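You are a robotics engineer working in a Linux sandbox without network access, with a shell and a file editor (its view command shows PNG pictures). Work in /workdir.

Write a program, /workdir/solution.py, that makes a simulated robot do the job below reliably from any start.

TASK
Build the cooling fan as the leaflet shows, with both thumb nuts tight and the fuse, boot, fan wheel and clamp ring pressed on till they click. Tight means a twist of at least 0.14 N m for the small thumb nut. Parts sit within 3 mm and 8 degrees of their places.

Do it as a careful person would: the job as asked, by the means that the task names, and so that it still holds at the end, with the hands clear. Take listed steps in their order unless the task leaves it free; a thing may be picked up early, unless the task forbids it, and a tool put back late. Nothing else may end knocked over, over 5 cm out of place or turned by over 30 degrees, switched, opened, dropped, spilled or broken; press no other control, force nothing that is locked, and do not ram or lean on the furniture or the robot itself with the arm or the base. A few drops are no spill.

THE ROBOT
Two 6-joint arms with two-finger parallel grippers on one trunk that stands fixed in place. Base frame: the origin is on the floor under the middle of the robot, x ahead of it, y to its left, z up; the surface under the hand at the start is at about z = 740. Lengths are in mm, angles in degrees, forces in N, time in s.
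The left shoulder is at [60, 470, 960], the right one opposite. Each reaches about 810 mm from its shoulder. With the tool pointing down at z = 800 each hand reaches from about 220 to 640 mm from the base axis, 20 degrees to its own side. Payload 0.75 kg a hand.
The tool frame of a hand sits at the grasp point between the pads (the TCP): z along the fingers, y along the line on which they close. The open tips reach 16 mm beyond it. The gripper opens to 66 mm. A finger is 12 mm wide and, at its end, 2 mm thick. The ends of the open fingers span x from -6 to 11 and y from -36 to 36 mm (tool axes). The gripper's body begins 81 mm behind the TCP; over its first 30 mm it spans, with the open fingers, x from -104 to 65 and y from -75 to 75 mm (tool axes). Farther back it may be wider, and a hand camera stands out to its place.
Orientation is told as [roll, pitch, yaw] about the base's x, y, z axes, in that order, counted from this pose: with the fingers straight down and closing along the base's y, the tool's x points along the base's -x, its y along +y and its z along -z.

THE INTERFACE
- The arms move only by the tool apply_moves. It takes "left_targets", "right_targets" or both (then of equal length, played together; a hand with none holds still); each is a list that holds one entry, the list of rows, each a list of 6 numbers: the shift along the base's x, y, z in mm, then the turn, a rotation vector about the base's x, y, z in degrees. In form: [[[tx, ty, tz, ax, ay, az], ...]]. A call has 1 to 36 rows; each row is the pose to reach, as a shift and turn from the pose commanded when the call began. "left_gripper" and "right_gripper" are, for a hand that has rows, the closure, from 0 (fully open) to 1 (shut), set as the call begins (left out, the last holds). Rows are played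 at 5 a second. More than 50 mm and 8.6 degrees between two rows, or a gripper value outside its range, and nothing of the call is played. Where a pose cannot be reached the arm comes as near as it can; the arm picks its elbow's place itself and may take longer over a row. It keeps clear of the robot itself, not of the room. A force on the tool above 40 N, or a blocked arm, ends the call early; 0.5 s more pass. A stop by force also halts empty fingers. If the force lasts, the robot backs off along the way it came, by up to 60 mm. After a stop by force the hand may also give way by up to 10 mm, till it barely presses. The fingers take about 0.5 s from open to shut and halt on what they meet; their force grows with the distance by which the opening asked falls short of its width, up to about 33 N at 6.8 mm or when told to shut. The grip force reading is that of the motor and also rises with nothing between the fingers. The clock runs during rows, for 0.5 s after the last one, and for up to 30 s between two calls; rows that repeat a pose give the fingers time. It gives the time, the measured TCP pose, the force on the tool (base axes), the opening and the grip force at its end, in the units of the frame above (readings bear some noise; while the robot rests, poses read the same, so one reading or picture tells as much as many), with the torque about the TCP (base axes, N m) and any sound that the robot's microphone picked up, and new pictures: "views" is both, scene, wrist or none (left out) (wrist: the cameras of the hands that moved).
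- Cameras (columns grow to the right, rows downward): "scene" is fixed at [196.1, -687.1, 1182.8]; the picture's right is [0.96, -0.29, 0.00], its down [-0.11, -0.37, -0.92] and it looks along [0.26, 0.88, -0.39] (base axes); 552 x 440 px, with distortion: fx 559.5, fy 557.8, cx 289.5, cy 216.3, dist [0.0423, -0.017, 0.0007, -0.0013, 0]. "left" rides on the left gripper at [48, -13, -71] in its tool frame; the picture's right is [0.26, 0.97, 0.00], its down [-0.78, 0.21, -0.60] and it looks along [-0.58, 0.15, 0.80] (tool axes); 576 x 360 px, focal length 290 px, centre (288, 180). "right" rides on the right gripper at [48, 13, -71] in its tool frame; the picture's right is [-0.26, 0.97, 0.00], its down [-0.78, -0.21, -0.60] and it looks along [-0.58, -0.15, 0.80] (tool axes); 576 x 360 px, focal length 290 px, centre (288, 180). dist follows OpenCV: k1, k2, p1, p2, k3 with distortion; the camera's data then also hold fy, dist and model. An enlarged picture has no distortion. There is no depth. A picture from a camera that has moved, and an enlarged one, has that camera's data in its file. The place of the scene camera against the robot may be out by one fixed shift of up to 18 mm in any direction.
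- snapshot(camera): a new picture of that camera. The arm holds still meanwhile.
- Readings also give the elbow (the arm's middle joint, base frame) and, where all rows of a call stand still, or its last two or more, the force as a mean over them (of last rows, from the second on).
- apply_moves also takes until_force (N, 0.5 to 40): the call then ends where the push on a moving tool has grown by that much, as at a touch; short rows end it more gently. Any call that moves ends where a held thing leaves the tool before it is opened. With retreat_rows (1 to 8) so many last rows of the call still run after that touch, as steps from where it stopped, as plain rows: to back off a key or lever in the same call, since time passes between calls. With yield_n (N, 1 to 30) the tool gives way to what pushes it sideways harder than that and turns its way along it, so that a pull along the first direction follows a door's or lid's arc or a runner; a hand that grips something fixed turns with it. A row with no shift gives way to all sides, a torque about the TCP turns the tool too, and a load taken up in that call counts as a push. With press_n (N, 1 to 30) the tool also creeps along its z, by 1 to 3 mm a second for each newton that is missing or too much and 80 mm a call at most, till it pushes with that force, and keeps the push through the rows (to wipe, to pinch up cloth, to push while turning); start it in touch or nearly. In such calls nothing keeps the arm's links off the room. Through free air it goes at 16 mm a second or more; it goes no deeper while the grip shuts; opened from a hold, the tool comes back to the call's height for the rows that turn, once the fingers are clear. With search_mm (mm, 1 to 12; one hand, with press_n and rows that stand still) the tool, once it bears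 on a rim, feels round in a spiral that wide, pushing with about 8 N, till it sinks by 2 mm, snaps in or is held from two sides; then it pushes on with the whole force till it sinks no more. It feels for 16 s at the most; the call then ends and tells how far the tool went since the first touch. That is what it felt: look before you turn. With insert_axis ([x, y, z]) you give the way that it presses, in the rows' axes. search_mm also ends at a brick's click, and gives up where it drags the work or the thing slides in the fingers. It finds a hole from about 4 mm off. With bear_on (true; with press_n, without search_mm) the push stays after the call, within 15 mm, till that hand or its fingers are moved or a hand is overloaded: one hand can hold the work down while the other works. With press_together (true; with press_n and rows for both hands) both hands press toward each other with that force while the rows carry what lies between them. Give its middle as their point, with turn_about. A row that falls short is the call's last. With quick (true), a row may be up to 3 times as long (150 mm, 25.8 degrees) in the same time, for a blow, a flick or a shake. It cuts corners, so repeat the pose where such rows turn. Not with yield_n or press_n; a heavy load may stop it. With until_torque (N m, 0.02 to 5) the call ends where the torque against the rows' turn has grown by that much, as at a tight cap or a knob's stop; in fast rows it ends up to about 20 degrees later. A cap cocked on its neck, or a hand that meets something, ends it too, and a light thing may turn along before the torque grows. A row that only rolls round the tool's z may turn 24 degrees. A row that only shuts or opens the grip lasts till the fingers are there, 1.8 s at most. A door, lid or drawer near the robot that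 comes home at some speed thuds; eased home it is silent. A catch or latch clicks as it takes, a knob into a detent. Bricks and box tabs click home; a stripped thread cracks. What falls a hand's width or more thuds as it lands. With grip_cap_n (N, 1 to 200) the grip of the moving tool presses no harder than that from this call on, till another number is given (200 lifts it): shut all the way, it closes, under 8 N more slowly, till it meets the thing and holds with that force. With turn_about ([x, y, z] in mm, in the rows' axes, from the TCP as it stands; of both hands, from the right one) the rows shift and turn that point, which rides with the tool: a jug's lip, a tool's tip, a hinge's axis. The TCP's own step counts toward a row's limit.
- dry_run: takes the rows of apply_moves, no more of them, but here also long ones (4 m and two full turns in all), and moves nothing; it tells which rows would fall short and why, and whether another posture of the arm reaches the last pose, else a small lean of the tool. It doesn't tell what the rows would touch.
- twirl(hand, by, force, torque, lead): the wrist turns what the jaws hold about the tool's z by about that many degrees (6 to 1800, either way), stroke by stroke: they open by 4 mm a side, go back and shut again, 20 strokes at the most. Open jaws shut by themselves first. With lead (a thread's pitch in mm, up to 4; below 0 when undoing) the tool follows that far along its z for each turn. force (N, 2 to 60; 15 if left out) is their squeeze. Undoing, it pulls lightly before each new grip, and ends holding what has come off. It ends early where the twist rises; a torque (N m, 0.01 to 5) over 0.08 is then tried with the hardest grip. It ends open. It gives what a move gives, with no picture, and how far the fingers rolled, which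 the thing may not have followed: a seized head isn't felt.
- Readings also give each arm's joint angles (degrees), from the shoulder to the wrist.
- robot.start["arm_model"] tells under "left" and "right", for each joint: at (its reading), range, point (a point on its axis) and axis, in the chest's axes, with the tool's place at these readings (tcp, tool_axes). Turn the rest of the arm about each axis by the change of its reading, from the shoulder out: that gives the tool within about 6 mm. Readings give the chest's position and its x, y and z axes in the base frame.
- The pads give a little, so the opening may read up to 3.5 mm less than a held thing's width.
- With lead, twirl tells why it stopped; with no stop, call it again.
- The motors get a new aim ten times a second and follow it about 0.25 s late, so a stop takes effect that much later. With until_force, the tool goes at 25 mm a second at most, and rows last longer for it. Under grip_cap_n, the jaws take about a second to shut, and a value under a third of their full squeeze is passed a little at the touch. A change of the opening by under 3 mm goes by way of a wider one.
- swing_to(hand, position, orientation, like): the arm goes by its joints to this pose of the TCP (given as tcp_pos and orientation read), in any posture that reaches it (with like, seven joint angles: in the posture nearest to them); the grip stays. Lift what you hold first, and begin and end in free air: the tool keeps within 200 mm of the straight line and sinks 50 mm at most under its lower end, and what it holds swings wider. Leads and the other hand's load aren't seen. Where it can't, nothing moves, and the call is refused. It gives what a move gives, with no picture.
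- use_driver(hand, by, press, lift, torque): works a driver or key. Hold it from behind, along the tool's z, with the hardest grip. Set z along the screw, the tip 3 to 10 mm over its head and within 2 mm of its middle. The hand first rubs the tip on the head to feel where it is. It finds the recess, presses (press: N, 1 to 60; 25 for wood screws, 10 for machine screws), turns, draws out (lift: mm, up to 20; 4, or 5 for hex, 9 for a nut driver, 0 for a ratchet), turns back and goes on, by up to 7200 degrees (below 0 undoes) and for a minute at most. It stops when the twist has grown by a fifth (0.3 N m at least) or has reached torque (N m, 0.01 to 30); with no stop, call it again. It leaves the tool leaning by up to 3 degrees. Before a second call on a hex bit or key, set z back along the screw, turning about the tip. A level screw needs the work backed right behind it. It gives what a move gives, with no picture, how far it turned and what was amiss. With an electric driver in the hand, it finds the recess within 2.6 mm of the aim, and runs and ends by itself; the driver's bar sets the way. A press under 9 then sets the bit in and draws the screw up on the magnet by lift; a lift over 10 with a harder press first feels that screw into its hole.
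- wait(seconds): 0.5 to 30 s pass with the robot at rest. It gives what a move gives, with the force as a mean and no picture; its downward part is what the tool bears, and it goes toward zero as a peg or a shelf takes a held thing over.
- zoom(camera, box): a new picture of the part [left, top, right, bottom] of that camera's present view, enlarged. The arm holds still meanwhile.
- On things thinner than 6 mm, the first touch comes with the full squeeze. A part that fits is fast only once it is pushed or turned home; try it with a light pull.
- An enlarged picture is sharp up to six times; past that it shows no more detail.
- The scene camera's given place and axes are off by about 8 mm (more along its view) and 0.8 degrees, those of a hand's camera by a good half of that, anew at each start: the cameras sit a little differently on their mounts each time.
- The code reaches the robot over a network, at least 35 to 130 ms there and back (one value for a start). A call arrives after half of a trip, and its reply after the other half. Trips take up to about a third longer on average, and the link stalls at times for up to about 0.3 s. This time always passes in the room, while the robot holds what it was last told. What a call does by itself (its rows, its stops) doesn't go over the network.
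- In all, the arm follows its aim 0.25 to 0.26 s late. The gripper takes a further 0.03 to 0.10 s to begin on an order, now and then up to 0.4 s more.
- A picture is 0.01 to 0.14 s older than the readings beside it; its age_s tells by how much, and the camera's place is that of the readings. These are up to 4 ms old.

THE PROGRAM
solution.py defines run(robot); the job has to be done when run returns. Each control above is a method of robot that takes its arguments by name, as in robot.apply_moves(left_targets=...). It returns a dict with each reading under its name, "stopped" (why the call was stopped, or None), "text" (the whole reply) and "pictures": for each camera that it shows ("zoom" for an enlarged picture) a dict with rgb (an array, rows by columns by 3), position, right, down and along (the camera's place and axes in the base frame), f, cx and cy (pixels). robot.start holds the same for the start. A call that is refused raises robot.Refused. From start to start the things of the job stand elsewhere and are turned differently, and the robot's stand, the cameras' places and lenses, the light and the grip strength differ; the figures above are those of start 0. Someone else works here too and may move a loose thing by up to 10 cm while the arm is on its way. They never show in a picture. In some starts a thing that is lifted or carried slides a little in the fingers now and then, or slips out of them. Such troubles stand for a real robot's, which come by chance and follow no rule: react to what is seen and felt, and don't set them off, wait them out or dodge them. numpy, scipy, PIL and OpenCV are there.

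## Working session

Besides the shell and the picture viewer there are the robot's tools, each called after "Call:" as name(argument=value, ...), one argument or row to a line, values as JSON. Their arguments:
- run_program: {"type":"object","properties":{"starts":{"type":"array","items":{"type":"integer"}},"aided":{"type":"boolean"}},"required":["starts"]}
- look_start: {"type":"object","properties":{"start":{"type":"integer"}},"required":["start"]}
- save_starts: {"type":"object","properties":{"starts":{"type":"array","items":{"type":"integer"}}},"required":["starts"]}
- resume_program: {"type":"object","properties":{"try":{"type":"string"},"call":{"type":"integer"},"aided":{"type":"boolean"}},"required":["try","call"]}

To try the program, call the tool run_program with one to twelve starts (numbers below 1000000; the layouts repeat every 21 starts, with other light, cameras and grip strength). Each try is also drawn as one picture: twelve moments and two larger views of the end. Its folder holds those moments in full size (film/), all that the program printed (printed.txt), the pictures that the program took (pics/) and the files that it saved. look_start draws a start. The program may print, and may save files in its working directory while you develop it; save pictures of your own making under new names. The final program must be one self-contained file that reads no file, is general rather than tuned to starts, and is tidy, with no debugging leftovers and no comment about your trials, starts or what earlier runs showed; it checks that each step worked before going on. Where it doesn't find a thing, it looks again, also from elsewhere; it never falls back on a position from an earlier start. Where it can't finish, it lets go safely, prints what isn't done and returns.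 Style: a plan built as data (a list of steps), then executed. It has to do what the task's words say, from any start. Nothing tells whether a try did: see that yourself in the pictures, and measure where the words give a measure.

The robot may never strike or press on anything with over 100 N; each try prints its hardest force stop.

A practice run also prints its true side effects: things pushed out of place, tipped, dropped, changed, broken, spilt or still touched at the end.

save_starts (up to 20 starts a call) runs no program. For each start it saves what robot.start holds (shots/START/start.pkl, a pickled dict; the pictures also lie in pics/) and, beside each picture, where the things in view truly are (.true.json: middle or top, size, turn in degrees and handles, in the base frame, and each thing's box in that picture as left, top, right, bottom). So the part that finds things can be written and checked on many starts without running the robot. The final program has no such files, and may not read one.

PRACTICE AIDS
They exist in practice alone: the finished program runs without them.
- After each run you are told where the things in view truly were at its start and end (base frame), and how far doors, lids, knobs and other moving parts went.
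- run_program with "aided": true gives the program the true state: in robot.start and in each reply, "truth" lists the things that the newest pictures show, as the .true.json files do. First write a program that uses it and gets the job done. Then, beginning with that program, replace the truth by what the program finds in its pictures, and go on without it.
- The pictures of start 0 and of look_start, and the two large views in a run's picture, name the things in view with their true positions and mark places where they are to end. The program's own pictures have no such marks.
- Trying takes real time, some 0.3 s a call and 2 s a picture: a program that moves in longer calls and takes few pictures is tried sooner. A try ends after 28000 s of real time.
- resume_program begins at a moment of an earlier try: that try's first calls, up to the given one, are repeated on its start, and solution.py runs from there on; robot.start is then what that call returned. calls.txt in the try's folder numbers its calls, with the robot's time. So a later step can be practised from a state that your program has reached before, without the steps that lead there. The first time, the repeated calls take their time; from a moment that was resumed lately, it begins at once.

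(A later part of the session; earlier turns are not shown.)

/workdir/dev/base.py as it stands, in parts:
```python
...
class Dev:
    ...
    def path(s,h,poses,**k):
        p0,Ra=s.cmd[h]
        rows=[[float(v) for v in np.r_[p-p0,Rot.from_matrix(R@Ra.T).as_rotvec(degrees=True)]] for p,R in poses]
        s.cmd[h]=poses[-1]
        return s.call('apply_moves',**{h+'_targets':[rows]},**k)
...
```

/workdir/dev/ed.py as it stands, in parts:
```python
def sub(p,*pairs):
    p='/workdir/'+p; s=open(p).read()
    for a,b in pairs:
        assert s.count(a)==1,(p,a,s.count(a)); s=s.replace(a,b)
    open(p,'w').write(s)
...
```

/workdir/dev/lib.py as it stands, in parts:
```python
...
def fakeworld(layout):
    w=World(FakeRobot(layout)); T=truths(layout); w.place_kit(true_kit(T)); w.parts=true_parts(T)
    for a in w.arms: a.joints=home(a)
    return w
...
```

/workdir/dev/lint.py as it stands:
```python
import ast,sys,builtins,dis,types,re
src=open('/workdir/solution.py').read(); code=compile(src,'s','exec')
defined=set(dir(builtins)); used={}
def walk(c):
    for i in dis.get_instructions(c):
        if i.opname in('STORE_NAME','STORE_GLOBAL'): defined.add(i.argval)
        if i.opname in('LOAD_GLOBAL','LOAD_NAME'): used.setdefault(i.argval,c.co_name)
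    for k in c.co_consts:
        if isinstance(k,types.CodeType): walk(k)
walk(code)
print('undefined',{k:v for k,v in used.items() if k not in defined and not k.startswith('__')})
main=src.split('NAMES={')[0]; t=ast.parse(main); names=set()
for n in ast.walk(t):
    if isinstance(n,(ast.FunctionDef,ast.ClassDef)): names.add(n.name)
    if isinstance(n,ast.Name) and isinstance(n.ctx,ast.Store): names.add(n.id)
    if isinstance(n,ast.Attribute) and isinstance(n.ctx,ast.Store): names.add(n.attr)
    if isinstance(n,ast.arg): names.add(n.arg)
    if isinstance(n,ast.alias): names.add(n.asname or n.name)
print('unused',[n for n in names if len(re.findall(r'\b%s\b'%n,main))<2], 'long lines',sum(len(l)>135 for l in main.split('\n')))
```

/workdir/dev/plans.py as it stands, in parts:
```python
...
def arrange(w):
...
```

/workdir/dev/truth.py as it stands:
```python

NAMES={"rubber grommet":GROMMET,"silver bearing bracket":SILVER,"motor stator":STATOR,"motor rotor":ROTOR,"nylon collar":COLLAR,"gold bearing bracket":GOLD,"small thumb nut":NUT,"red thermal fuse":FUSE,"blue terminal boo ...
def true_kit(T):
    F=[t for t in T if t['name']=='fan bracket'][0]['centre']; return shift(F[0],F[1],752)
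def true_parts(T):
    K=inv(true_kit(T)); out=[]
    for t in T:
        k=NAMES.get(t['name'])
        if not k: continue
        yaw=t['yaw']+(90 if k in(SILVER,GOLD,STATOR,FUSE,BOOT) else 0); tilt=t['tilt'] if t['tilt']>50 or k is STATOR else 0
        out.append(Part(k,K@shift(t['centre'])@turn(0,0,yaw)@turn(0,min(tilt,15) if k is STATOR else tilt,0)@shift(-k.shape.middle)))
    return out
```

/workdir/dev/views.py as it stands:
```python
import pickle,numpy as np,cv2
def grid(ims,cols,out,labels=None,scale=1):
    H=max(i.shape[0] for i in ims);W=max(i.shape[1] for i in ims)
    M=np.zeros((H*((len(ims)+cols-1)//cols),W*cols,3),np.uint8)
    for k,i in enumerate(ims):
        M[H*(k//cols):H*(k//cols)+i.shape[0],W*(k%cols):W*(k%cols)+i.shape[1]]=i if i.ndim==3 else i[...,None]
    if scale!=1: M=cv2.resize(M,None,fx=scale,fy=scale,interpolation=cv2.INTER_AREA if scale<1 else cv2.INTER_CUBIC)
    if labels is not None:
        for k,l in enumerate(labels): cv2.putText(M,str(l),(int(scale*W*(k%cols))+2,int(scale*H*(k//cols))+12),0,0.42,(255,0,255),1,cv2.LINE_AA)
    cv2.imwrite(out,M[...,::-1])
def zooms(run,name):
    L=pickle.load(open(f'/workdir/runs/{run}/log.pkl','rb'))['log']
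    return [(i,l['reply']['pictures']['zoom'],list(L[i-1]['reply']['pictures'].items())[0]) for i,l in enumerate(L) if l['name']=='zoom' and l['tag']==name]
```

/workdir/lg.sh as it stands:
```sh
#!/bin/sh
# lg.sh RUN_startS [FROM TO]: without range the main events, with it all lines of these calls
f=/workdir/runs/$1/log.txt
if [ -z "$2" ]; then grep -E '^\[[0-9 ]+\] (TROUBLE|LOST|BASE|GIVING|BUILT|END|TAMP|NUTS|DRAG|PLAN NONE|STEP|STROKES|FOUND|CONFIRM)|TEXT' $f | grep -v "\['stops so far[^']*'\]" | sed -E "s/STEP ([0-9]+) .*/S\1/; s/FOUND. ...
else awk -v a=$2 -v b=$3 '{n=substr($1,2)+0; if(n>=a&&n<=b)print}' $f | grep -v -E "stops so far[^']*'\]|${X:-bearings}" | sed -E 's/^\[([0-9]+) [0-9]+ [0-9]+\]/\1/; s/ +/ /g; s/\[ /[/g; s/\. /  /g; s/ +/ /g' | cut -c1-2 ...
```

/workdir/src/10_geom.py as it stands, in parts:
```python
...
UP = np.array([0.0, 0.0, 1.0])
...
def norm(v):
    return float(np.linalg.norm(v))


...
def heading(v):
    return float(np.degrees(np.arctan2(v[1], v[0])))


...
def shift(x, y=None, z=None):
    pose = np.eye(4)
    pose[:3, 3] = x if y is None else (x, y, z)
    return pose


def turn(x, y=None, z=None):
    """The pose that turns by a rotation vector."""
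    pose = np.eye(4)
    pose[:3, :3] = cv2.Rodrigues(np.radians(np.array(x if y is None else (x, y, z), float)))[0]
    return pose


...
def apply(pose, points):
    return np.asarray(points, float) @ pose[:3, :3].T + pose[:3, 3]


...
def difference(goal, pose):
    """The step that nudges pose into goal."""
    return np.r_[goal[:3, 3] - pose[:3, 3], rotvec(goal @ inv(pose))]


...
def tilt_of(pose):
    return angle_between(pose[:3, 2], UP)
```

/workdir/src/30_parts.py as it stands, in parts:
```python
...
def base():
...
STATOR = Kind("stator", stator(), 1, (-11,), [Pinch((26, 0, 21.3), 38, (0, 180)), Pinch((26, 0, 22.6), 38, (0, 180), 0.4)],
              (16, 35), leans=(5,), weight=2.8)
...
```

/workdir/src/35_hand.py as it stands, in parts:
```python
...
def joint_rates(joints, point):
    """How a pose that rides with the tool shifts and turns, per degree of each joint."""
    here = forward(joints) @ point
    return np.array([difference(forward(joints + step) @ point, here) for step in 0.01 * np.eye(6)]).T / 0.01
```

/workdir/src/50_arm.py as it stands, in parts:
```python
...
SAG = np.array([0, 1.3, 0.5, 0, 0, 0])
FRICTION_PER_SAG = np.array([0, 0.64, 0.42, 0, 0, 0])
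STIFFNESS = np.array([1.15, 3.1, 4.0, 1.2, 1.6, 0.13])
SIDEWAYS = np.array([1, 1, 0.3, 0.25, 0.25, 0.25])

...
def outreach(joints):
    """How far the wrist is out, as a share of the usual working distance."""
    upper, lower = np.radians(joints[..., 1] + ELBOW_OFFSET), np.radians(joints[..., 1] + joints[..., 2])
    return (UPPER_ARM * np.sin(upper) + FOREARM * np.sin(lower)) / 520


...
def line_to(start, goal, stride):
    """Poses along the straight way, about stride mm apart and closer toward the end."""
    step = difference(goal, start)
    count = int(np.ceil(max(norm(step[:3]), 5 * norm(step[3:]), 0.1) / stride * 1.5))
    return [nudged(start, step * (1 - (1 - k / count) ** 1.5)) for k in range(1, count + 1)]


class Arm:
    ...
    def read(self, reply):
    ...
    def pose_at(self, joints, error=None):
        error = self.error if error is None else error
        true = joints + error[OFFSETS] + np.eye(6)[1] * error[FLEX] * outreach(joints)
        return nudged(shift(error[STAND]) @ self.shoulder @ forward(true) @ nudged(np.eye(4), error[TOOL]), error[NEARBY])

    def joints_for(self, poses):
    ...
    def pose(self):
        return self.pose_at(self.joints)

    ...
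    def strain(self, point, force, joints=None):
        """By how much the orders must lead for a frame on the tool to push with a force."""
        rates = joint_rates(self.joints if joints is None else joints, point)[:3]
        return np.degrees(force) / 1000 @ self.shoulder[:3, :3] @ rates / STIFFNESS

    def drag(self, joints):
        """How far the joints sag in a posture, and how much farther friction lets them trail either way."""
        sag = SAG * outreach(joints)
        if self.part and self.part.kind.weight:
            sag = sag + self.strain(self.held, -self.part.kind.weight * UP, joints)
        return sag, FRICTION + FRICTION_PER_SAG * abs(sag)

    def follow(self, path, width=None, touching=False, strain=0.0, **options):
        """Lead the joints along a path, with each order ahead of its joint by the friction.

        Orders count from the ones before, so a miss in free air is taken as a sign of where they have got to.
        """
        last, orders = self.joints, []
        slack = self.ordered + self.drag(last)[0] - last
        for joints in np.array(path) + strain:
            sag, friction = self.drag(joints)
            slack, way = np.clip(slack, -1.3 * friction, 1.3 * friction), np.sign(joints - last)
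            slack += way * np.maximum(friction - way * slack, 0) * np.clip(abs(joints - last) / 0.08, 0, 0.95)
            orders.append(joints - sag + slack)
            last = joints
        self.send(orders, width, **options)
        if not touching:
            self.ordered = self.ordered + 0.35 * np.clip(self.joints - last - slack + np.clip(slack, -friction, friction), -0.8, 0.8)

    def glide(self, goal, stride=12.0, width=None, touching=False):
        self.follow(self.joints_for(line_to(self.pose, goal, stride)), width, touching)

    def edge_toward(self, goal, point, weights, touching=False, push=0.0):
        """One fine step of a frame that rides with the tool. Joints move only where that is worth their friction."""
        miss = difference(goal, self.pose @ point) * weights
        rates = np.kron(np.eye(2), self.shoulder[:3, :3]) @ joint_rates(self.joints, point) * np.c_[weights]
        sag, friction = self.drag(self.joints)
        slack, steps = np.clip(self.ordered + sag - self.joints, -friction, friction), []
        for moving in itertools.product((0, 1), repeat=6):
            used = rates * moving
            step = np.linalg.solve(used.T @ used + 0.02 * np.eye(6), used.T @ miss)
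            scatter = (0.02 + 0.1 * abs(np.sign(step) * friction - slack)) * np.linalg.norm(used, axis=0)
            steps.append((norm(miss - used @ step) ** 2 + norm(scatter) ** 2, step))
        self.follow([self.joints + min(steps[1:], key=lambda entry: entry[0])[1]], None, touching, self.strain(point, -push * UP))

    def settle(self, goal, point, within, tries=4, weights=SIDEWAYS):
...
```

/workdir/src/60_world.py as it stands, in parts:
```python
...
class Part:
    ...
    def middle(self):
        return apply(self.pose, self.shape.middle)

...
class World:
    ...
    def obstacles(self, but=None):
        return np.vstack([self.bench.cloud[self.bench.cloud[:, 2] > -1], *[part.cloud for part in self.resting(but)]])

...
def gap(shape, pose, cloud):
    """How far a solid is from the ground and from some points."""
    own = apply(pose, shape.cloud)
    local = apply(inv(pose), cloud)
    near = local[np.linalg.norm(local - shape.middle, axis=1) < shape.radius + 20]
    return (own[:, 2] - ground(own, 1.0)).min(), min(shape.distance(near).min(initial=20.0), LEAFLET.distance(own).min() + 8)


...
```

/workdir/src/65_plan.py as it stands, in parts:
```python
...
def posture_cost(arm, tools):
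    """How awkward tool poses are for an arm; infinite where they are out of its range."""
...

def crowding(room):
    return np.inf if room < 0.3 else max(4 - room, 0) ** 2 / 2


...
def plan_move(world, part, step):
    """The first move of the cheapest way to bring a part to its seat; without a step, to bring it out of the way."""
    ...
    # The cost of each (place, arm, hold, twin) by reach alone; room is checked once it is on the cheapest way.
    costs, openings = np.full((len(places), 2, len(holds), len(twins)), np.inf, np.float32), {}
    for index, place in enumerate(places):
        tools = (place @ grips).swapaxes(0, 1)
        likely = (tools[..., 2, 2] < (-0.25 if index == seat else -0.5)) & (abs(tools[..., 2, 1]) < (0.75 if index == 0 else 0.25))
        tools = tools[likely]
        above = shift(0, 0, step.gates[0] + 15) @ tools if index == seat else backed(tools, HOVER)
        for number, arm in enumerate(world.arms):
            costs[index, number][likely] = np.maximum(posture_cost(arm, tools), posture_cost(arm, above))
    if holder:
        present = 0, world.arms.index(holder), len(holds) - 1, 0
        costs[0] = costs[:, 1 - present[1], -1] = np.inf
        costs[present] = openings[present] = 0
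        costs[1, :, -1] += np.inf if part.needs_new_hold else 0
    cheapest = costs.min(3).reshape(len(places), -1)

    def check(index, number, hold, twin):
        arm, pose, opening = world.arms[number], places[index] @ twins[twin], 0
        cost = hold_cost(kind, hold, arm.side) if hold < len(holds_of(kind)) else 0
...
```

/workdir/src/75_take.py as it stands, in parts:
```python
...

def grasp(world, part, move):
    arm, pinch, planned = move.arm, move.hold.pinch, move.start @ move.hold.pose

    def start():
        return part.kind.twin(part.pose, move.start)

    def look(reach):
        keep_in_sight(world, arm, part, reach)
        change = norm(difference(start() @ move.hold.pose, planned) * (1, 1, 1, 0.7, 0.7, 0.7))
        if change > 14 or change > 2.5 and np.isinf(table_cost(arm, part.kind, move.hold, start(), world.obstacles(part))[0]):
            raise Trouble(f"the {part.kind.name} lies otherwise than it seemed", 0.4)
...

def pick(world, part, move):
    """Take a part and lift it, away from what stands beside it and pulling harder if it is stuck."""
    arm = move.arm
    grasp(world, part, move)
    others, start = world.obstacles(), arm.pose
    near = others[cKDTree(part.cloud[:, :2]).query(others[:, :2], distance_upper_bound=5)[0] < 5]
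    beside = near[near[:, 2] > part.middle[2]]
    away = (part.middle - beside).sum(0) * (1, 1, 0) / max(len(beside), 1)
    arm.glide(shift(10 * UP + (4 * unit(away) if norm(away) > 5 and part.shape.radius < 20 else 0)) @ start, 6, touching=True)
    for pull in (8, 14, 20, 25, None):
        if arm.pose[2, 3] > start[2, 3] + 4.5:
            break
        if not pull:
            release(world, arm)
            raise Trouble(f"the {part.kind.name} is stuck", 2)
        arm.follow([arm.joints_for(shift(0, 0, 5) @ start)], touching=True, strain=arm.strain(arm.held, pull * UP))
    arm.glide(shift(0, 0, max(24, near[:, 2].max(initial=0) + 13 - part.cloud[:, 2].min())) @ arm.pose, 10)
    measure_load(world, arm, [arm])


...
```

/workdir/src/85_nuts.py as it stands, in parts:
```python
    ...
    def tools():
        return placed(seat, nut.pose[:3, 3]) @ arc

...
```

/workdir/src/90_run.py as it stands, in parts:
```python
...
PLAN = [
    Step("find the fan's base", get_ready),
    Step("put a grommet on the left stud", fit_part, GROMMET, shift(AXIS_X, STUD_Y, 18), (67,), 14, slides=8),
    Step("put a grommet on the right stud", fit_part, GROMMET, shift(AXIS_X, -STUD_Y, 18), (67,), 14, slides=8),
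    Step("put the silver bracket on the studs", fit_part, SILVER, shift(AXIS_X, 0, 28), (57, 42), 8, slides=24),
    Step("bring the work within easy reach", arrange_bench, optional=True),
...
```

```bash
cd /workdir; N=90 ./lg.sh 038_start2 | cut -c1-3000; echo; N=90 ./lg.sh 038_start32; grep -h "PLAN" runs/038_start2/log.txt | tail -14 | cut -c1-170; cat src/60_world.py
```

```text
0 S0|23 S1|128 MISSING []|184 S2|278 S3|345 S4|346 DRAG over 70 left [-44.   9.   0.] base [ 0.4 -0.1] 0.1|379 DRAG over 70 left [-44.   9.   0.] base [ 0.4 -0.1] 0.1|392 BASE MOVED [-28.9  17.7] 13.9|393 DRAG over 40 right [-16.  -7.   0.] base [-28.9  17.7] 13.9|407 BASE MOVED [-37.9   8.7] 7.6|408 DRAG over 32 None [0. 0. 0.] base [-37.9   8.7] 7.6|408 S5|413 LOST stator [-179.  122.   13.]|413 ("the stator isn't where it was") ['fit_part', 'pick', 'grasp', 'look', 'keep_in_sight']|456 MISSING []|508 ['stopped in row 6 (right hand): the force on the tool passed its limit at 40 N (the readings are from after the stop); the commanded pose is now |508 ('the right arm was stopped: stopped in row 6 (right hand): the force on the tool passed its limit at 40 N (the readings are from after the stop);|514 ['stopped in row 2 (right hand): the force on the tool passed its limit at 40 N (the readings are from after the stop); the commanded pose is now |520 ['stopped in row 7 (right hand): the force on the tool passed its limit at 40 N (the readings are from after the stop); the commanded pose is now |520 ('the right arm was stopped: stopped in row 7 (right hand): the force on the tool passed its limit at 40 N (the readings are from after the stop);|528 ['stopped in row 7 (right hand): the force on the tool passed its limit at 40 N (the readings are from after the stop); the commanded pose is now |528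 ('the right arm was stopped: stopped in row 7 (right hand): the force on the tool passed its limit at 40 N (the readings are from after the stop);|532 ['stopped in row 7 (right hand): the force on the tool passed its limit at 40 N (the readings are from after the stop); the commanded pose is now |532 ('the right arm was stopped: stopped in row 7 (right hand): the force on the tool passed its limit at 40 N (the readings are from after the stop);|581 S6|632 S7|685 S8|710 BASE MOVED [-42.4  10.9] 8.2|710 BASE MOVED [-38.2   8.5] 7.1|749 S9|802 S10|803 STROKES left 8 az -22..-75 lean 35|927 NUTS [(-365, -30.0, 740.0), (-1, 76.0, 826.0)]|927 S11|977 S12|978 STROKES right 13 az 82..-7 lean 30|1080 NUTS [(-65, -83.0, 826.0), (-1, 76.0, 826.0)]|1080 S13|1163 ['heard: snap']|1181 S14|1329 ['heard: snap']|1345 S15|1391 ['heard: snap']|1399 S16|1441 ['heard: snap']|1454 BUILT|1458 END sim 2406 pic 221 cpu 200|

0 S0|23 S1|128 MISSING []|190 S2|246 S3|305 S4|306 DRAG over -15 None [0. 0. 0.] base [ 0.9 -0.5] -0.0|339 DRAG over -15 None [0. 0. 0.] base [ 0.9 -0.5] -0.0|339 S5|391 S6|444 S7|502 S8|566 S9|613 S10|614 STROKES left 17 az 7..-112 lean 30|677 NUTS [(-321, -162.0, 740.0), (42, -121.0, 826.0)]|677 S11|682 LOST thumb nut [-128. -332.   -3.]|682 ("the thumb nut isn't where it was") ['fit_part', 'pick', 'grasp', 'look', 'keep_in_sight']|723 MISSING []|805 S12|806 STROKES right 15 az 97..-7 lean 25|877 NUTS [(-22, 130.0, 826.0), (42, -121.0, 826.0)]|877 S13|925 ['heard: snap']|944 S14|991 ['heard: snap']|1008 S15|1055 ['heard: snap']|1063 S16|1114 TAMP left az -50 lean 25|1133 ("the clamp ring doesn't click") ['fit_part', 'bed_down', 'is_home']|1209 ['heard: snap']|1214 ['heard: pop']|1220 TAMP left az -39 lean 25|1231 ['heard: snap']|1244 BUILT|1248 END sim 2057 pic 225 cpu 195|
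[1119 1432 2165] PLAN fuse [-199.   41.   -4.] T0 left (0, 0, 14) az -101 lean 45 -> [-14.  22.  64.] T0 az -38 lean 45 [-42.  64.  37.   4.  38.  -3.] 0.0 2.4s
[1140 1461 2193] PLAN fuse [-200.   42.   31.] T3 left (0, 0, 14) az 83 lean 51 -> [-14.  22.  64.] T0 az -29 lean 48 [-44.  63.  41.  21.  35. -26.] 0.0 0.4s
[1182 1508 2323] PLAN boot [   7. -306.   -3.] T9 right (0, 0, 14) az -8 lean 35 -> [-13.  -0.  64.] T0 az 7 lean 35 [ 46.  63.  33. -27.  57.  47.] 4.0 1.8s
[1208 1546 2367] PLAN boot [-197.  117.  233.] T85 right (0, 0, 14) az 105 lean 116 -> [-200.   40.  -12.] T0 az 4 lean 34 [ 64.  52.  72. -46.  45.  90.] 25 1.6s
[1222 1564 2387] PLAN boot [-198.   41.   -3.] T0 right (0, 0, 14) az 90 lean 34 -> [-13.  -0.  64.] T0 az 7 lean 35 [ 46.  64.  34. -29.  56.  48.] 4.0 1.8s
[1240 1586 2413] PLAN boot [-198.   42.   31.] T3 right (0, 0, 14) az -87 lean 34 -> [-200.   40.  -12.] T0 az 92 lean 37 [ 45.  49.  80.  48.  35. -84.] 25 2.1s
[1255 1602 2435] PLAN boot [-199.   41.   -4.] T0 right (0, 0, 14) az 91 lean 34 -> [-13.  -0.  64.] T0 az 7 lean 35 [ 46.  64.  32. -28.  58.  47.] 4.0 1.5s
[1271 1620 2457] PLAN boot [-200.   40.   31.] T2 right (0, 0, 14) az -88 lean 30 -> [-200.   40.  -12.] T0 az 30 lean 33 [ 59.  46.  83. -40.  26.  61.] 25 1.7s
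[1287 1641 2484] PLAN boot [-200.   41.   -4.] T0 right (0, 0, 11.5) az 73 lean 34 -> [-13.  -0.  64.] T0 az 52 lean 35 [ 37.  57.  46.  10.  44. -22.] 0.0 2.1s
[1305 1661 2509] PLAN boot [-202.   43.   31.] T4 right (0, 0, 11.5) az 76 lean 34 -> [-13.  -0.  64.] T0 az 51 lean 38 [ 37.  54.  54.  14.  35. -27.] 0.0 0.3s
[1346 1701 2623] PLAN fan wheel [-111. -246.   21.] T1 right (0, 0, 28.5) az 116 lean 29 -> [-51.   6.  90.] T0 az 42 lean 30 [42. 50. 51. -1. 50. -2.] 0.0 0.2s
[1363 1719 2653] PLAN fan wheel [-110. -243.   55.] T1 right (0, 0, 28.5) az 45 lean 28 -> [-51.   6.  90.] T0 az 39 lean 29 [43. 50. 50. -4. 50.  2.] 0.0 0.2s
[1400 1755 2729] PLAN clamp ring [-160. -132.   -1.] T89 right (0, 0, 6.2) az -5 lean 46 -> [-51.   7. 122.] T0 az 51 lean 45 [ 39.  42.  70.  20.  26. -29.] 0.0 2.5s
[1417 1777 2750] PLAN clamp ring [-161. -134.   31.] T89 right (0, 0, 6.2) az -3 lean 44 -> [-51.   7. 122.] T0 az 37 lean 44 [ 43.  41.  71. -11.  24.  12.] 0.0 0.3s

# ---------------------------------------------------------------------------
# What the robot knows of the bench
# ---------------------------------------------------------------------------

@dataclass(eq=False)
class Part:
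    kind: Kind
    pose: np.ndarray
    information: np.ndarray = field(default_factory=lambda: sureness(4, 6))
    fitted: bool = False
    slot_seen: bool = False
    needs_new_hold: bool = False
    has_a_top: bool = False
    failed_grips: list = field(default_factory=list)
    tamps: int = 0
    skew_allowed: float = 6.0
    turned: float = 0.0

    @property
    def shape(self):
        return self.kind.shape

    @property
    def is_landmark(self):
        return self.fitted and self.kind is not NUT

    @property
    def middle(self):
        return apply(self.pose, self.shape.middle)

    @property
    def cloud(self):
        return apply(self.pose, self.shape.cloud)


def ball_gap(first, second):
    apart = np.linalg.norm(first[:, None, :3] - second[None, :, :3], axis=2)
    return (apart - first[:, None, 3] - second[None, :, 3]).min()


class World:
    def __init__(self, robot):
        self.robot = robot
        self.arms = left, right = Arm(robot, "left"), Arm(robot, "right")
        left.other, right.other = right, left
        self.parts, self.last_seen = [], {}
        self.base, self.assembly = np.eye(4), list(BASE.pieces)
        self.place_kit(shift(550, 0, 752))
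        self.place_base(self.base)

    def place_kit(self, pose):
        """Take the kit's frame to be at this pose of the robot's base frame."""
        self.robot_base = inv(pose)
        for arm in self.arms:
            arm.shoulder = self.robot_base @ arm.stand

    def place_base(self, pose):
        """Note where the fan's base, which is loose, stands on the board."""
        for part in self.parts:
            if part.fitted:
                part.pose = pose @ inv(self.base) @ part.pose
        self.base, self.bench = pose, Shape(*BOARD.pieces, *[piece.slid(pose) for piece in BASE.pieces])
        self.fan = Shape(*[piece.slid(pose) for piece in self.assembly])
        self.landmarks = Shape(*BOARD.pieces, *self.fan.pieces)

    def build_in(self, part, seat):
        """Note that a part is on its seat. Unless it is still to be turned, it serves as a landmark from now on."""
        part.fitted, part.pose = True, self.base @ seat
        if part.is_landmark:
            solid = [piece for piece in part.shape.pieces if piece.tube or piece.planes is not None]
            self.assembly += [replace(piece, skin=piece.skin[:0]).slid(seat) for piece in solid]
            self.place_base(self.base)

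    def pause(self, seconds=0.5):
        self.arms[0].call("wait", seconds=seconds)
        for arm in self.arms:
            if arm.part:
                arm.part.pose = arm.pose @ arm.held

    def resting(self, but=None):
        return [part for part in self.parts if part is not but and all(part is not arm.part for arm in self.arms)]

    def obstacles(self, but=None):
        return np.vstack([self.bench.cloud[self.bench.cloud[:, 2] > -1], *[part.cloud for part in self.resting(but)]])

    def solids(self, but=None):
        return [(part.shape, part.pose) for part in self.parts if part is not but]

    def screens(self, but=None):
        return [(self.bench, np.eye(4)), *self.solids(but)]

    def holder(self, part):
        return next((arm for arm in self.arms if arm.part is part), None)

    def lose(self, part):
        self.parts.remove(part)
        self.last_seen[part.kind] = part.middle

    def floor(self, points):
        """The height of what is under some points: the table, the board, the base or what is built on it."""
        built = [part.shape.summit(apply(inv(part.pose), points)) + part.pose[2, 3] for part in self.parts if part.fitted]
        return np.max([ground(points), self.bench.summit(points), *built], 0)

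    def grounded(self, part):
        """What the bench tells of a loose part's pose: as it would be propped up, and as it would lie flat if it can."""
        cloud, floor = part.cloud, self.floor(part.cloud)
        height = min(cloud[:, 2].min() - TABLE, self.bench.distance(cloud).min())
        fits = [Fit(shift(0, 0, -height) @ part.pose, information=sureness((99, 99, 1.5 if height < 7 else 99), 99))]
        if np.ptp(floor) < 1 and abs(cloud[:, 2].min() - floor[0]) < 7:
            fits.append(Fit(part.kind.laid_flat(part.pose, floor[0]), information=sureness((99, 99, 0.8), (0.1, 0.1, 99))))
        return fits

    def look(self, *requests):
        """Take pictures, each asked for as (arm, points, margin), and see from the kit in them where the hands are.

        Without points the picture is a wide one. An arm that has come some way takes a wide one in any case.
        """
        self.pause()
        taken = []
        for arm, points, margin in requests:
            wide = [arm.snapshot()] if points is None or arm.way > 40 else []
            taken.append((arm, wide + ([] if points is None else [arm.zoom(points, margin)])))
        at_base = points is not None and norm(np.mean(points, 0)[:2] - self.base[:2, 3]) < 60
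        for arm, pictures in taken[::-1]:
            if at_base and len(pictures) > 1:
                self.track_base(arm, pictures[0])
        for arm, pictures in taken:
            self.take_bearings(arm, pictures, at_base)
        for arm, pictures in taken:
            pictures[-1].screens = arm.screens(pictures[-1].camera)
            if arm.part:
                arm.part.pose = arm.pose @ arm.held
        return [pictures[-1] for _, pictures in taken]

    def sight(self, shape, pictures, expected, doubt, screens=()):
        """Fit the board, the fan or both to some pictures, of which the first is searched if it is a wide one."""
        screens, pose = [*screens, *[(part.shape, part.pose) for part in self.parts if not part.is_landmark]], expected
        if trace(shape, pose, pictures[0], screens).spans.sum() < 350:
            return None

        def roughly(starts):
            return best_fit(refine(shape, start, pictures[:1], np.linalg.inv(4 * doubt), slop, screens, expected)
                            for start, slop in starts)

        if pictures[0].focal < 1.1 * self.arms[0].lens.focal:
            fit, spread = roughly([(pose, 1.5), (pose, 5)]), np.sqrt(np.trace(doubt[:3, :3]))
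            if spread > 4 or fit.score < CLEARLY_SEEN:
                count = int(np.sqrt(doubt[5, 5]))
                guesses = [turn(0, 0, 2 * step) @ pose for step in range(-count, count + 1)]
                slid = slide(shape, guesses, pictures[0], 2 * spread + 5, 2.5, screens)[:3]
                fit = best_fit([fit, roughly([(start, 4) for _, start in slid])])
            pose = fit.pose
        fit = refine(shape, pose, pictures, np.linalg.inv(doubt), 1.0, screens, expected)
        return fit if fit.score > 0.35 else None

    def take_bearings(self, arm, pictures, at_base=False):
        """See where a hand is from the board and the fan, or from the fan alone for work on it."""
        before = arm.pose
        for picture in pictures:
            picture.camera, picture.screens = before @ arm.mount, arm.screens(before @ arm.mount)
        fit = self.sight(self.fan if at_base else self.landmarks, pictures, np.eye(4), arm.scene_doubt())
        if fit:
            to_hand = carried(before[:3, 3])
            arm.learn(inv(fit.pose) @ before, to_hand @ np.linalg.inv(fit.information) @ to_hand.T + np.linalg.inv(sureness(0.1, 0.06)))
            for picture in pictures:
                picture.camera = inv(fit.pose) @ picture.camera
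                picture.screens = arm.screens(picture.camera)
        return fit

    def track_base(self, arm, picture):
        """See in a wide picture whether the base has slid on the board. A small change is taken in only by a share."""
        known = Fit(np.eye(4), information=np.linalg.inv(arm.scene_doubt()))
        board = self.sight(BOARD, [picture], known.pose, arm.scene_doubt(), [(self.fan, known.pose)])
        if board:
            known = fused(known, replace(board, information=(board.information - known.information) / 10))
        for mm, degrees, least in ((8, 2.9, 0.42), (40, 8, 0.55)):
            sliding = np.diag([mm, mm, 0, 0, 0, degrees]) ** 2
            doubt = np.linalg.inv(known.information) + sliding
            fan = self.sight(self.fan, [picture], known.pose, doubt)
            if fan and fan.score > least:
                step = sliding @ np.linalg.solve(doubt, difference(fan.pose, known.pose))
                has_slid = norm(step) > 4
                self.place_base(nudged(np.eye(4), step * (1 if has_slid else 0.25)) @ self.base)
                arm.other.forget(100 * has_slid)
                break


def gap(shape, pose, cloud):
    """How far a solid is from the ground and from some points."""
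    own = apply(pose, shape.cloud)
    local = apply(inv(pose), cloud)
    near = local[np.linalg.norm(local - shape.middle, axis=1) < shape.radius + 20]
    return (own[:, 2] - ground(own, 1.0)).min(), min(shape.distance(near).min(initial=20.0), LEAFLET.distance(own).min() + 8)


# ---------------------------------------------------------------------------
# Going through free air
# ---------------------------------------------------------------------------

PLATFORM_EDGE = np.array([180.0, 0.0, 820.0])


def home(arm):
    return np.array([-8 * arm.side, -25, 118, 0, 70, 0], float)


def joint_path(corners, stride):
    """Joint angles along the way through some corners, starting and ending slowly."""
    corners = np.array(corners)
    marks = np.r_[0, np.cumsum(np.linalg.norm(np.diff(corners, axis=0) * (9, 7, 6, 3.5, 5, 3.5), axis=1) + 1e-6)]
    share = np.linspace(0, 1, int(1.4 * marks[-1] / stride) + 4)[1:]
    eased = share - 0.7 * np.sin(2 * np.pi * share) / (2 * np.pi)
    return np.array([np.interp(eased * marks[-1], marks, angles) for angles in corners.T]).T


def raised(arm, joints, height):
    pose = arm.pose_at(joints)
    return np.clip(arm.joints_for(shift(0, 0, max(height - pose[2, 3], 0)) @ pose), JOINT_LOW, JOINT_HIGH)


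def trunk_gap(arm, joints):
    """How far the hand is from the robot's own platform."""
    beyond = np.maximum(apply(arm.stand @ forward(joints), HAND_BALLS[:, :3]) - PLATFORM_EDGE, 0)
    return (np.hypot(beyond[:, 0], beyond[:, 2]) - HAND_BALLS[:, 3]).min()


def room_at(arm, joints, width, cloud):
    pose = arm.pose_at(joints)
    load = gap(arm.part.shape, pose @ arm.held, cloud) if arm.part else ()
    return min(*gap(arm.shape(width), pose, cloud), *load, trunk_gap(arm, joints) + 12)


def clashes(arm, path):
    others = arm.other.balls()
    least = min(25, ball_gap(arm.balls(), others) - 2)
    return any(ball_gap(arm.balls(joints), others) < least for joints in path)


def route(world, arm, goal, width):
    """The corners of a way to some joint angles that is clear of the bench, and whether the other arm is in it."""
    cloud, start, ways = world.obstacles()[::3], arm.joints, []
    ends = [(arm.pose_at(joints)[:3, 3], room_at(arm, joints, width, cloud)) for joints in (start, goal)]
    for height, back in ((-99, 0), (90, 0), (135, 0), (175, 0), (135, 0.4), (220, 0), (200, 0.6), (260, 1.0)):
        up, down = raised(arm, start, height), raised(arm, goal, height)
        between = [joints + back * (home(arm) - joints) * (0, 1, 1, 0, 0.5, 0) for joints in np.linspace(up, down, 6)[[1, 4]]]
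        corners, short = [start, up, *between, down, goal], 0
        path = joint_path(corners, 26)
        for joints in path:
            wanted = min(18, *[room - 2 + 0.3 * norm(arm.pose_at(joints)[:2, 3] - end[:2]) for end, room in ends])
            short = max(short, wanted - room_at(arm, joints, width, cloud))
            if short > 10:
                break
        else:
            clash = clashes(arm, path)
            ways.append((short + 0.5 * clash, corners, clash))
            if ways[-1][0] == 0:
                break
    if not ways:
        raise Trouble(f"the {arm.name} arm has no free way")
    return min(ways, key=lambda way: way[0])[1:]


def travel(world, arm, goal, width=None, insist=True):
    """Go to some joint angles. If the other arm is in the way it is sent home, or else nothing moves."""
    if joint_margin(goal) < -3:
        raise Trouble(f"the {arm.name} arm can't reach that far")
    corners, clash = route(world, arm, goal, max(arm.width, width or 0))
    if clash:
        if not insist:
            return False
        if not travel(world, arm.other, home(arm.other), insist=False):
            raise Trouble("the arms are in each other's way")
    arm.follow(joint_path(corners, 45 if arm.part else 105), width, quick=not arm.part)
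    return True
```

```bash
cd /workdir; python - <<'EOF'
exec(open('/workdir/dev/ed.py').read())
sub('src/65_plan.py',('''def crowding(room):''','''def overload(arm, kind, tools):
    """By how many degrees of sag a part's weight would take the shoulder past what it lifts with ease."""
    lever = np.linalg.norm(tools[:, :2, 3] - arm.shoulder[:2, 3], axis=1) / 1000
    return np.maximum(SAG[1] * outreach(arm.joints_for(tools)) + kind.weight * lever / STIFFNESS[1] - MOST_SAG, 0)


def crowding(room):'''),
('''            costs[index, number][likely] = np.maximum(posture_cost(arm, tools), posture_cost(arm, above))
''','''            costs[index, number][likely] = np.maximum(posture_cost(arm, tools), posture_cost(arm, above))
            costs[index, number][likely] += overload(arm, kind, tools) * (30 if index == seat else 200)
'''))
sub('src/50_arm.py',('''FRICTION_PER_SAG = np.array([0, 0.64, 0.42, 0, 0, 0])
''','''FRICTION_PER_SAG = np.array([0, 0.64, 0.42, 0, 0, 0])
MOST_SAG = 1.87
'''))
EOF
./build.sh dev/truth.py dev/harness.py; python dev/lint.py; cat dev/plans.py
```

```text
2845 solution.py
undefined {}
unused [] long lines 4
import sys,time
from lib import *
def arrange(w):
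    s=''
    for _ in range(8):
        arm,way=plan_drag(w)
        for p in w.resting():
            if is_behind(p,w.base) or arm and is_under(p,shift(way)@w.base):
                m=plan_move(w,p,None); s+='(%s %s)'%(p.kind.name[:4],m.arm.name[0]+'%d'%(180.5-tilt_of(m.start@m.hold.pose)) if m else 'NOWAY')
                if m: p.pose=m.end; break
        else:
            if not arm: return s
            w.place_base(shift(way)@w.base); s+='drag%s%d,%d'%(arm.name[0],*way[:2])
    return s+'LOOP'
if __name__=='__main__':
  for L in map(int,sys.argv[1:]):
    w=fakeworld(L); out=[]
    for st in PLAN:
        if st.action is arrange_bench: out.append(arrange(w))
        if not st.gates: continue
        p=[p for p in w.parts if p.kind is st.kind and not p.fitted][0]; t=time.time(); s=st.kind.name[:4]+':'
        try:
            for _ in range(4):
                m=plan_move(w,p,st)
                if not m: raise Trouble('')
                p.pose=m.end; s+='%s%d>%d'%(m.arm.name[0].upper(),180.5-tilt_of(m.start@m.hold.pose),180.5-tilt_of(m.end@m.hold.pose))
                i=p.kind.pinches.index(m.hold.pinch); s+='p%d'%i if i else ''
                if m.is_last: s+='v%d'%m.let_go if m.let_go else ''; break
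        except Trouble: s+='NOWAY'
        p.pose=w.base@st.seat; p.fitted=True; out.append(s+('(%ds)'%(time.time()-t) if time.time()-t>4 else ''))
    print(L,*out,flush=True)
```

```bash
cd /workdir/dev; export OMP_NUM_THREADS=1; cat > /tmp/pl.py <<'EOF'
import sys,time
sys.path.insert(0,'/workdir/dev')
from lib import *
from plans import arrange
for L in map(int,sys.argv[1:]):
    w=fakeworld(L); out=[]
    for st in PLAN[:7]:
        if st.action is arrange_bench: out.append(arrange(w))
        if not st.gates: continue
        p=[p for p in w.parts if p.kind is st.kind and not p.fitted][0]; s=st.kind.name[:4]+':'
        if st.kind.weight:
            for _ in range(4):
                m=plan_move(w,p,st)
                if not m: s+='NOWAY'; break
                p.pose=m.end; o=overload(m.arm,p.kind,np.array([m.start@m.hold.pose,m.end@m.hold.pose])); s+='%s%d>%d(%.2f,%.2f)'%(m.arm.name[0].upper(),180.5-tilt_of(m.start@m.hold.pose),180.5-tilt_of(m.end@m.hold.pose),*o)
                if m.is_last: break
            out.append(s)
        p.pose=w.base@st.seat; p.fitted=True
    print(L,*out,flush=True)
EOF
(python /tmp/pl.py 0 1 2 3 4 5 6 7 8 9 > /tmp/o1 &  python /tmp/pl.py 10 11 12 13 14 15 16 17 18 19 20 > /tmp/o2; wait); cat /tmp/o1 /tmp/o2
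```

```text
0 (boot l35) stat:L5>20(0.00,0.00) roto:L15>15(0.00,0.00)
1 dragr-25,-21 stat:L47>34(0.00,0.00)R36>25(0.00,0.14) roto:R45>45(0.00,0.00)
2 (gold r15)dragl-39,20 stat:L3>11(0.00,0.00)R56>45(0.10,0.22) roto:L40>40(0.00,0.00)
3 (coll l30) stat:L15>20(0.00,0.03) roto:L25>65(0.00,0.00)
4  stat:L9>20(0.00,0.12) roto:L20>20(0.00,0.00)
5 dragr-26,-25(thum r40) stat:L50>50(0.00,0.21) roto:L30>60(0.00,0.00)
6  stat:L15>20(0.00,0.12) roto:L15>15(0.00,0.00)
7 dragl-29,15 stat:L4>11(0.00,0.00)L46>35(0.00,0.17) roto:L25>25(0.00,0.00)
8  stat:L24>35(0.00,0.16) roto:L20>20(0.00,0.00)
9 dragr-25,-21 stat:L16>6(0.00,0.00)R36>25(0.00,0.14) roto:R40>40(0.00,0.00)
10 (thum l40) stat:L24>35(0.00,0.16) roto:L20>20(0.00,0.00)
11 (thum r35) stat:L31>35(0.00,0.15) roto:R25>25(0.00,0.00)
12 (thum l40) stat:L14>20(0.00,0.10) roto:R35>35(0.00,0.00)
13 (coll l35) stat:L16>20(0.00,0.12) roto:L15>15(0.00,0.00)
14 dragr-26,-25 stat:L31>19(0.17,0.00)R51>40(0.00,0.17) roto:L30>30(0.00,0.00)
15 (thum l40) stat:L24>35(0.00,0.16) roto:L20>20(0.00,0.00)
16 (boot l40) stat:L25>40(0.00,0.01) roto:R55>55(0.00,0.00)
17  stat:L19>20(0.00,0.00) roto:L5>5(0.00,0.00)
18 (gold l25)(boot l15)dragl-27,18 stat:L14>25(0.00,0.12) roto:L45>45(0.00,0.00)
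19 (thum l45)dragl-16,13 stat:L21>25(0.00,0.14) roto:L35>35(0.00,0.00)
20 dragr-29,-14 stat:L16>6(0.00,0.00)R36>25(0.00,0.15) roto:R20>20(0.00,0.00)
```

```bash
cd /workdir; python - <<'EOF'
exec(open('/workdir/dev/ed.py').read())
sub('src/50_arm.py',('''    def glide(self, goal, stride=12.0, width=None, touching=False):
        self.follow(self.joints_for(line_to(self.pose, goal, stride)), width, touching)
''','''    def sparing(self, path):
        """A short path, changed so that the elbow and the wrist do the lifting if the load is too much for the shoulder."""
        if self.drag(self.joints)[0][1] < MOST_SAG:
            return path
        rates = joint_rates(self.joints, self.held)
        instead = np.insert(np.linalg.pinv(np.delete(rates, 1, 1)) @ rates[:, 1], 1, -1)
        return path + np.outer(np.minimum(np.array(path)[:, 1] - self.joints[1], 0), instead)

    def glide(self, goal, stride=12.0, width=None, touching=False):
        self.follow(self.sparing(self.joints_for(line_to(self.pose, goal, stride))), width, touching)
'''),
('''        self.follow([self.joints + min(steps[1:], key=lambda entry: entry[0])[1]], None, touching, self.strain(point, -push * UP))
''','''        path = self.sparing([self.joints + min(steps[1:], key=lambda entry: entry[0])[1]])
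        self.follow(path, None, touching, self.strain(point, -push * UP))
'''))
EOF
./build.sh dev/truth.py dev/harness.py; python dev/lint.py; cd dev; export OMP_NUM_THREADS=1; sed -n 130,205p ../src/30_parts.py; python - <<'EOF'
from lib import *
for L in range(21):
    w=fakeworld(L); p=[p for p in w.parts if p.kind is STATOR][0]
    print(L,p.middle.round(),round(heading(p.pose[:3,0])),[round(norm(p.middle[:2]-a.shoulder[:2,3])) for a in w.arms],end=' | ')
w=fakeworld(14); print()
for p in w.parts: print(p.kind.name,p.middle.round(),end='; ')
a=w.arms[1]; p=[p for p in w.parts if p.kind is STATOR][0]; a.part=p; a.held=shift(0,0,30); a.joints=np.array([48,58,43,-35,50,55.])
for dz in (5,12,30,45):
    g=shift(0,0,dz)@a.pose; q=a.sparing(a.joints_for([g]))[0]; print(dz,q.round(1),difference(a.pose_at(q)@a.held,g@a.held).round(1))
EOF
```

```text
2854 solution.py
undefined {}
unused [] long lines 4
    shape: Shape
    spins: int
    tilts: tuple
    pinches: list
    crown: tuple
    reversible: bool = False
    leans: tuple = ()
    slotted: bool = False
    weight: float = 0.0

    def flips(self):
        return [np.eye(4), shift(2 * self.shape.middle[2] * UP) @ turn(0, 180, 0)][:1 + self.reversible]

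    def twins(self):
        return np.array([flip @ turn(0, 0, 360 * k / self.spins) for flip in self.flips for k in range(self.spins)])

    def twin(self, pose, like):
        """Of the poses in which the part looks the same, the one that is turned most like another."""
        pose = min((pose @ flip for flip in self.flips), key=lambda twin: angle_between(twin[:3, 2], like[:3, 2]))
        between = pose[:3, :3].T @ like[:3, :3]
        spin = heading((between[0, 0] + between[1, 1], between[1, 0] - between[0, 1]))
        return pose @ turn(0, 0, spin if self.spins == ROUND else spin - wrap(spin, 360 / self.spins))

    def lying(self, spot, yaw, tilt):
        """The pose of the part as it rests on a spot."""
        pose = turn(0, 0, yaw) @ turn(0, tilt, 0) @ shift(-self.shape.middle)
        return shift(spot - UP * apply(pose, self.shape.cloud)[:, 2].min()) @ pose

    def laid_flat(self, pose, floor):
        """The nearest pose in which the part rests on a level floor."""
        twins = [*self.twins, *(self.twins @ turn(0, 0, 90) if self.slotted else ())]
        ups = [pose[:3, :3] @ (turn(0, tilt, 0) @ twin)[2, :3] for tilt in self.tilts for twin in twins]
        middle = shift(apply(pose, self.shape.middle))
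        pose = middle @ swing(max(ups, key=lambda up: up[2]), UP) @ inv(middle) @ pose
        return shift(0, 0, floor - apply(pose, self.shape.cloud)[:, 2].min()) @ pose


def ground(points, margin=0.0):
    """The height of the board or the table under some points."""
    x, y = points[..., 0], points[..., 1]
    return np.where((x > BOARD_X[0] - margin) & (x < BOARD_X[1] + margin) & (abs(y) < BOARD_Y[1] + margin), 0.0, TABLE)


def boss_pinches(height, boss, bar):
    """A bracket is taken across its boss; lying on its side, by the boss's ends or by the rim that stands over the bar."""
    return [*[Pinch((0, 0, height), 18.8, {90 - skew, 90 + skew}, skew / 15) for skew in (0, 10, 20)],
            Pinch((0, 0, np.mean(boss)), np.ptp(boss), (0, 180), 3.0, (0, 0, -1), 90),
            Pinch((0, 0, bar + 4.8), 18.8, (0,), 6.0, (-1.5, 0, 0))]


ROUND = 24
CAP_PINCHES = [Pinch((0, 0, 11.5), 11, (0, 90)), Pinch((0, 0, 14), 11, (0, 90), 1.5, (-2.5, 0, 0)),
               Pinch((0, 0, 11.5), 14.8, (45, 135), 18.0), Pinch((0, 0, 14), 14.8, (45, 135), 19.5, (-2.5, 0, 0)),
               *[Pinch((0, 0, height), 11, (0, 90), 3.0, (-1.5, 0, -2.5)) for height in (5, 12)],
               Pinch((0, 0, 8.5), 17, (0, 180), 4.0, (0, 0, -1), 90)]
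GROMMET = Kind("grommet", sleeve(8, 10, "black", 2.8), ROUND, (0, 90), [Pinch((0, 0, 6.5), 16)], (10, 9.5), True, (45,))
COLLAR = Kind("collar", sleeve(6.4, 8, "white", 2.8), ROUND, (0, 90), [Pinch((0, 0, 5.7), 12.8)], (8, 8.5), True, (45,))
RING = Kind("clamp ring", sleeve(9.8, 9, "gloss", 5.9), ROUND, (0, 90), [Pinch((0, 0, z), 19.6) for z in (6.2, 2.8)], (9, 15),
            True, (45,))
SILVER = Kind("silver bracket", bracket("steel", 12, (0, 8), (0, 10.5), 3.1), 2, (0, 90, 180),
              boss_pinches(6.7, (0, 10.5), 8), (10.5, 13))
GOLD = Kind("gold bracket", bracket("gold", 18, (10, 18), (10, 21), 0), 2, (0, 90, 180),
            boss_pinches(16, (10, 21), 18), (21, 12))
FUSE = Kind("fuse", cap("red"), 2, (0, 90, 180), CAP_PINCHES, (17, 2), slotted=True)
BOOT = Kind("boot", cap("blue"), 2, (0, 90, 180), CAP_PINCHES, (17, 2), slotted=True)
WHEEL = Kind("fan wheel", wheel(), 5, (0,),
             [Pinch((0, 0, 28.5), 20, range(0, 72, 12)), Pinch((0, 0, 37.5), 12, range(0, 72, 12), 1.5)], (41, 2), leans=(18,))
STATOR = Kind("stator", stator(), 1, (-11,), [Pinch((26, 0, 21.3), 38, (0, 180)), Pinch((26, 0, 22.6), 38, (0, 180), 0.4)],
              (16, 35), leans=(5,), weight=2.8)
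ROTOR = Kind("rotor", rotor(), ROUND, (0, 90), [Pinch((0, 0, height), 4.8, offset=(0, 0, 2)) for height in (40, 70)], (26.8, 14),
             weight=1.0)
NUT = Kind("thumb nut", nut(), ROUND, (0, 64, 90, 180), [Pinch((0, 0, 14.8), 22), Pinch((0, 0, 12.5), 22, cost=1.5)], (19.1, 11))
KIT = {GROMMET: 2, SILVER: 1, STATOR: 1, ROTOR: 1, COLLAR: 1, GOLD: 1, NUT: 2, FUSE: 1, BOOT: 1, WHEEL: 1, RING: 1}

0 [ 58. 308.  13.] -29 [513, 1024] | 1 [ 21. 171.  20.] -166 [623, 797] | 2 [-178.  121.   10.] 175 [540, 666] | 3 [-179.  141.    9.] 77 [365, 836] | 4 [-202.  190.    6.] 106 [333, 762] | 5 [ 60. 210.  20.] 0 [615, 890] | 6 [-117.  310.    9.] -11 [350, 904] | 7 [-163.   68.   10.] 164 [518, 644] | 8 [-23. 201.  18.] -32 [501, 805] | 9 [-191.  285.    6.] 72 [384, 780] | 10 [-38. 205.  18.] 1 [486, 800] | 11 [-173.  220.   10.] 176 [368, 754] | 12 [-24. 301.   9.] 180 [442, 935] | 13 [ 83. 299.  10.] 79 [546, 987] | 14 [ 73. 245.  20.] 85 [614, 925] | 15 [-122.   79.   18.] -167 [504, 649] | 16 [ 84. 288.  18.] 0 [590, 1047] | 17 [ 75. 170.  20.] -65 [560, 917] | 18 [-197.  109.    6.] 7 [435, 775] | 19 [-50. 303.  10.] 45 [464, 948] | 20 [-188.  310.    6.] -22 [372, 804] | 
grommet [-193.    1.   -7.]; grommet [-188.  213.   -7.]; silver bracket [-103.  204.    6.]; stator [ 73. 245.  20.]; rotor [  4. 125.  41.]; collar [-53. 110.   4.]; gold bracket [-203.  -90.   -2.]; thumb nut [-165. -199.   -2.]; thumb nut [-139.   -5.    9.]; fuse [-103. -309.   -4.]; boot [ -88. -303.   -7.]; fan wheel [  58. -223.   20.]; clamp ring [-204.  157.   -8.]; 5 [ 48.   58.   42.  -34.5  51.2  54.3] [ 0.   0.1 -0.  -0.2  0.1 -0.1]
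12 [ 48.1  58.   40.5 -33.9  52.7  53.2] [-0.1  0.2 -0.1 -0.4  0.3 -0.3]
30 [ 48.2  58.   36.8 -32.3  56.7  50.7] [-1.   0.4 -0.4 -0.9  0.9 -0.6]
45 [ 48.3  58.   33.8 -31.1  59.7  48.7] [-2.1  0.5 -0.7 -1.1  1.3 -0.7]
```

```bash
cd /workdir; python - <<'EOF'
exec(open('/workdir/dev/ed.py').read())
sub('src/50_arm.py',('''        if self.drag(self.joints)[0][1] < MOST_SAG:
            return path
''','''        if not self.is_overloaded:
            return path
'''),
('''    def follow(self, path,''','''    @property
    def is_overloaded(self):
        return self.drag(self.joints)[0][1] > MOST_SAG

    def follow(self, path,'''))
sub('src/75_take.py',('''def pick(world, part, move):''','''def draw_nearer(world, arm):
    """Slide a held part along the bench for as long as it is too far out to be lifted."""
    cloud, tool = world.obstacles(), arm.pose
    cloud, inward = cloud[cloud[:, 2] > arm.part.cloud[:, 2].min() + 4], heading(arm.shoulder[:3, 3] - tool[:3, 3])
    steps = [shift(apply(turn(0, 0, inward + swerve), (15, 0, 0.2))) for swerve in (0, -25, 25, -50, 50)]
    for _ in range(10):
        if arm.is_overloaded:
            tool = max(steps, key=lambda step: min(gap(arm.part.shape, step @ step @ tool @ arm.held, cloud)[1], 12)) @ tool
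            arm.follow(arm.joints_for(line_to(arm.pose, tool, 8)), touching=True)
    arm.part.pose = arm.pose @ arm.held


def pick(world, part, move):'''),
('''    grasp(world, part, move)
    others, start''','''    grasp(world, part, move)
    draw_nearer(world, arm)
    others, start'''))
sub('src/65_plan.py',('(30 if index == seat else 200)','(30 if index == seat else 100)'))
EOF
./build.sh dev/truth.py dev/harness.py; python dev/lint.py
```

```text
2871 solution.py
undefined {}
unused [] long lines 4
```

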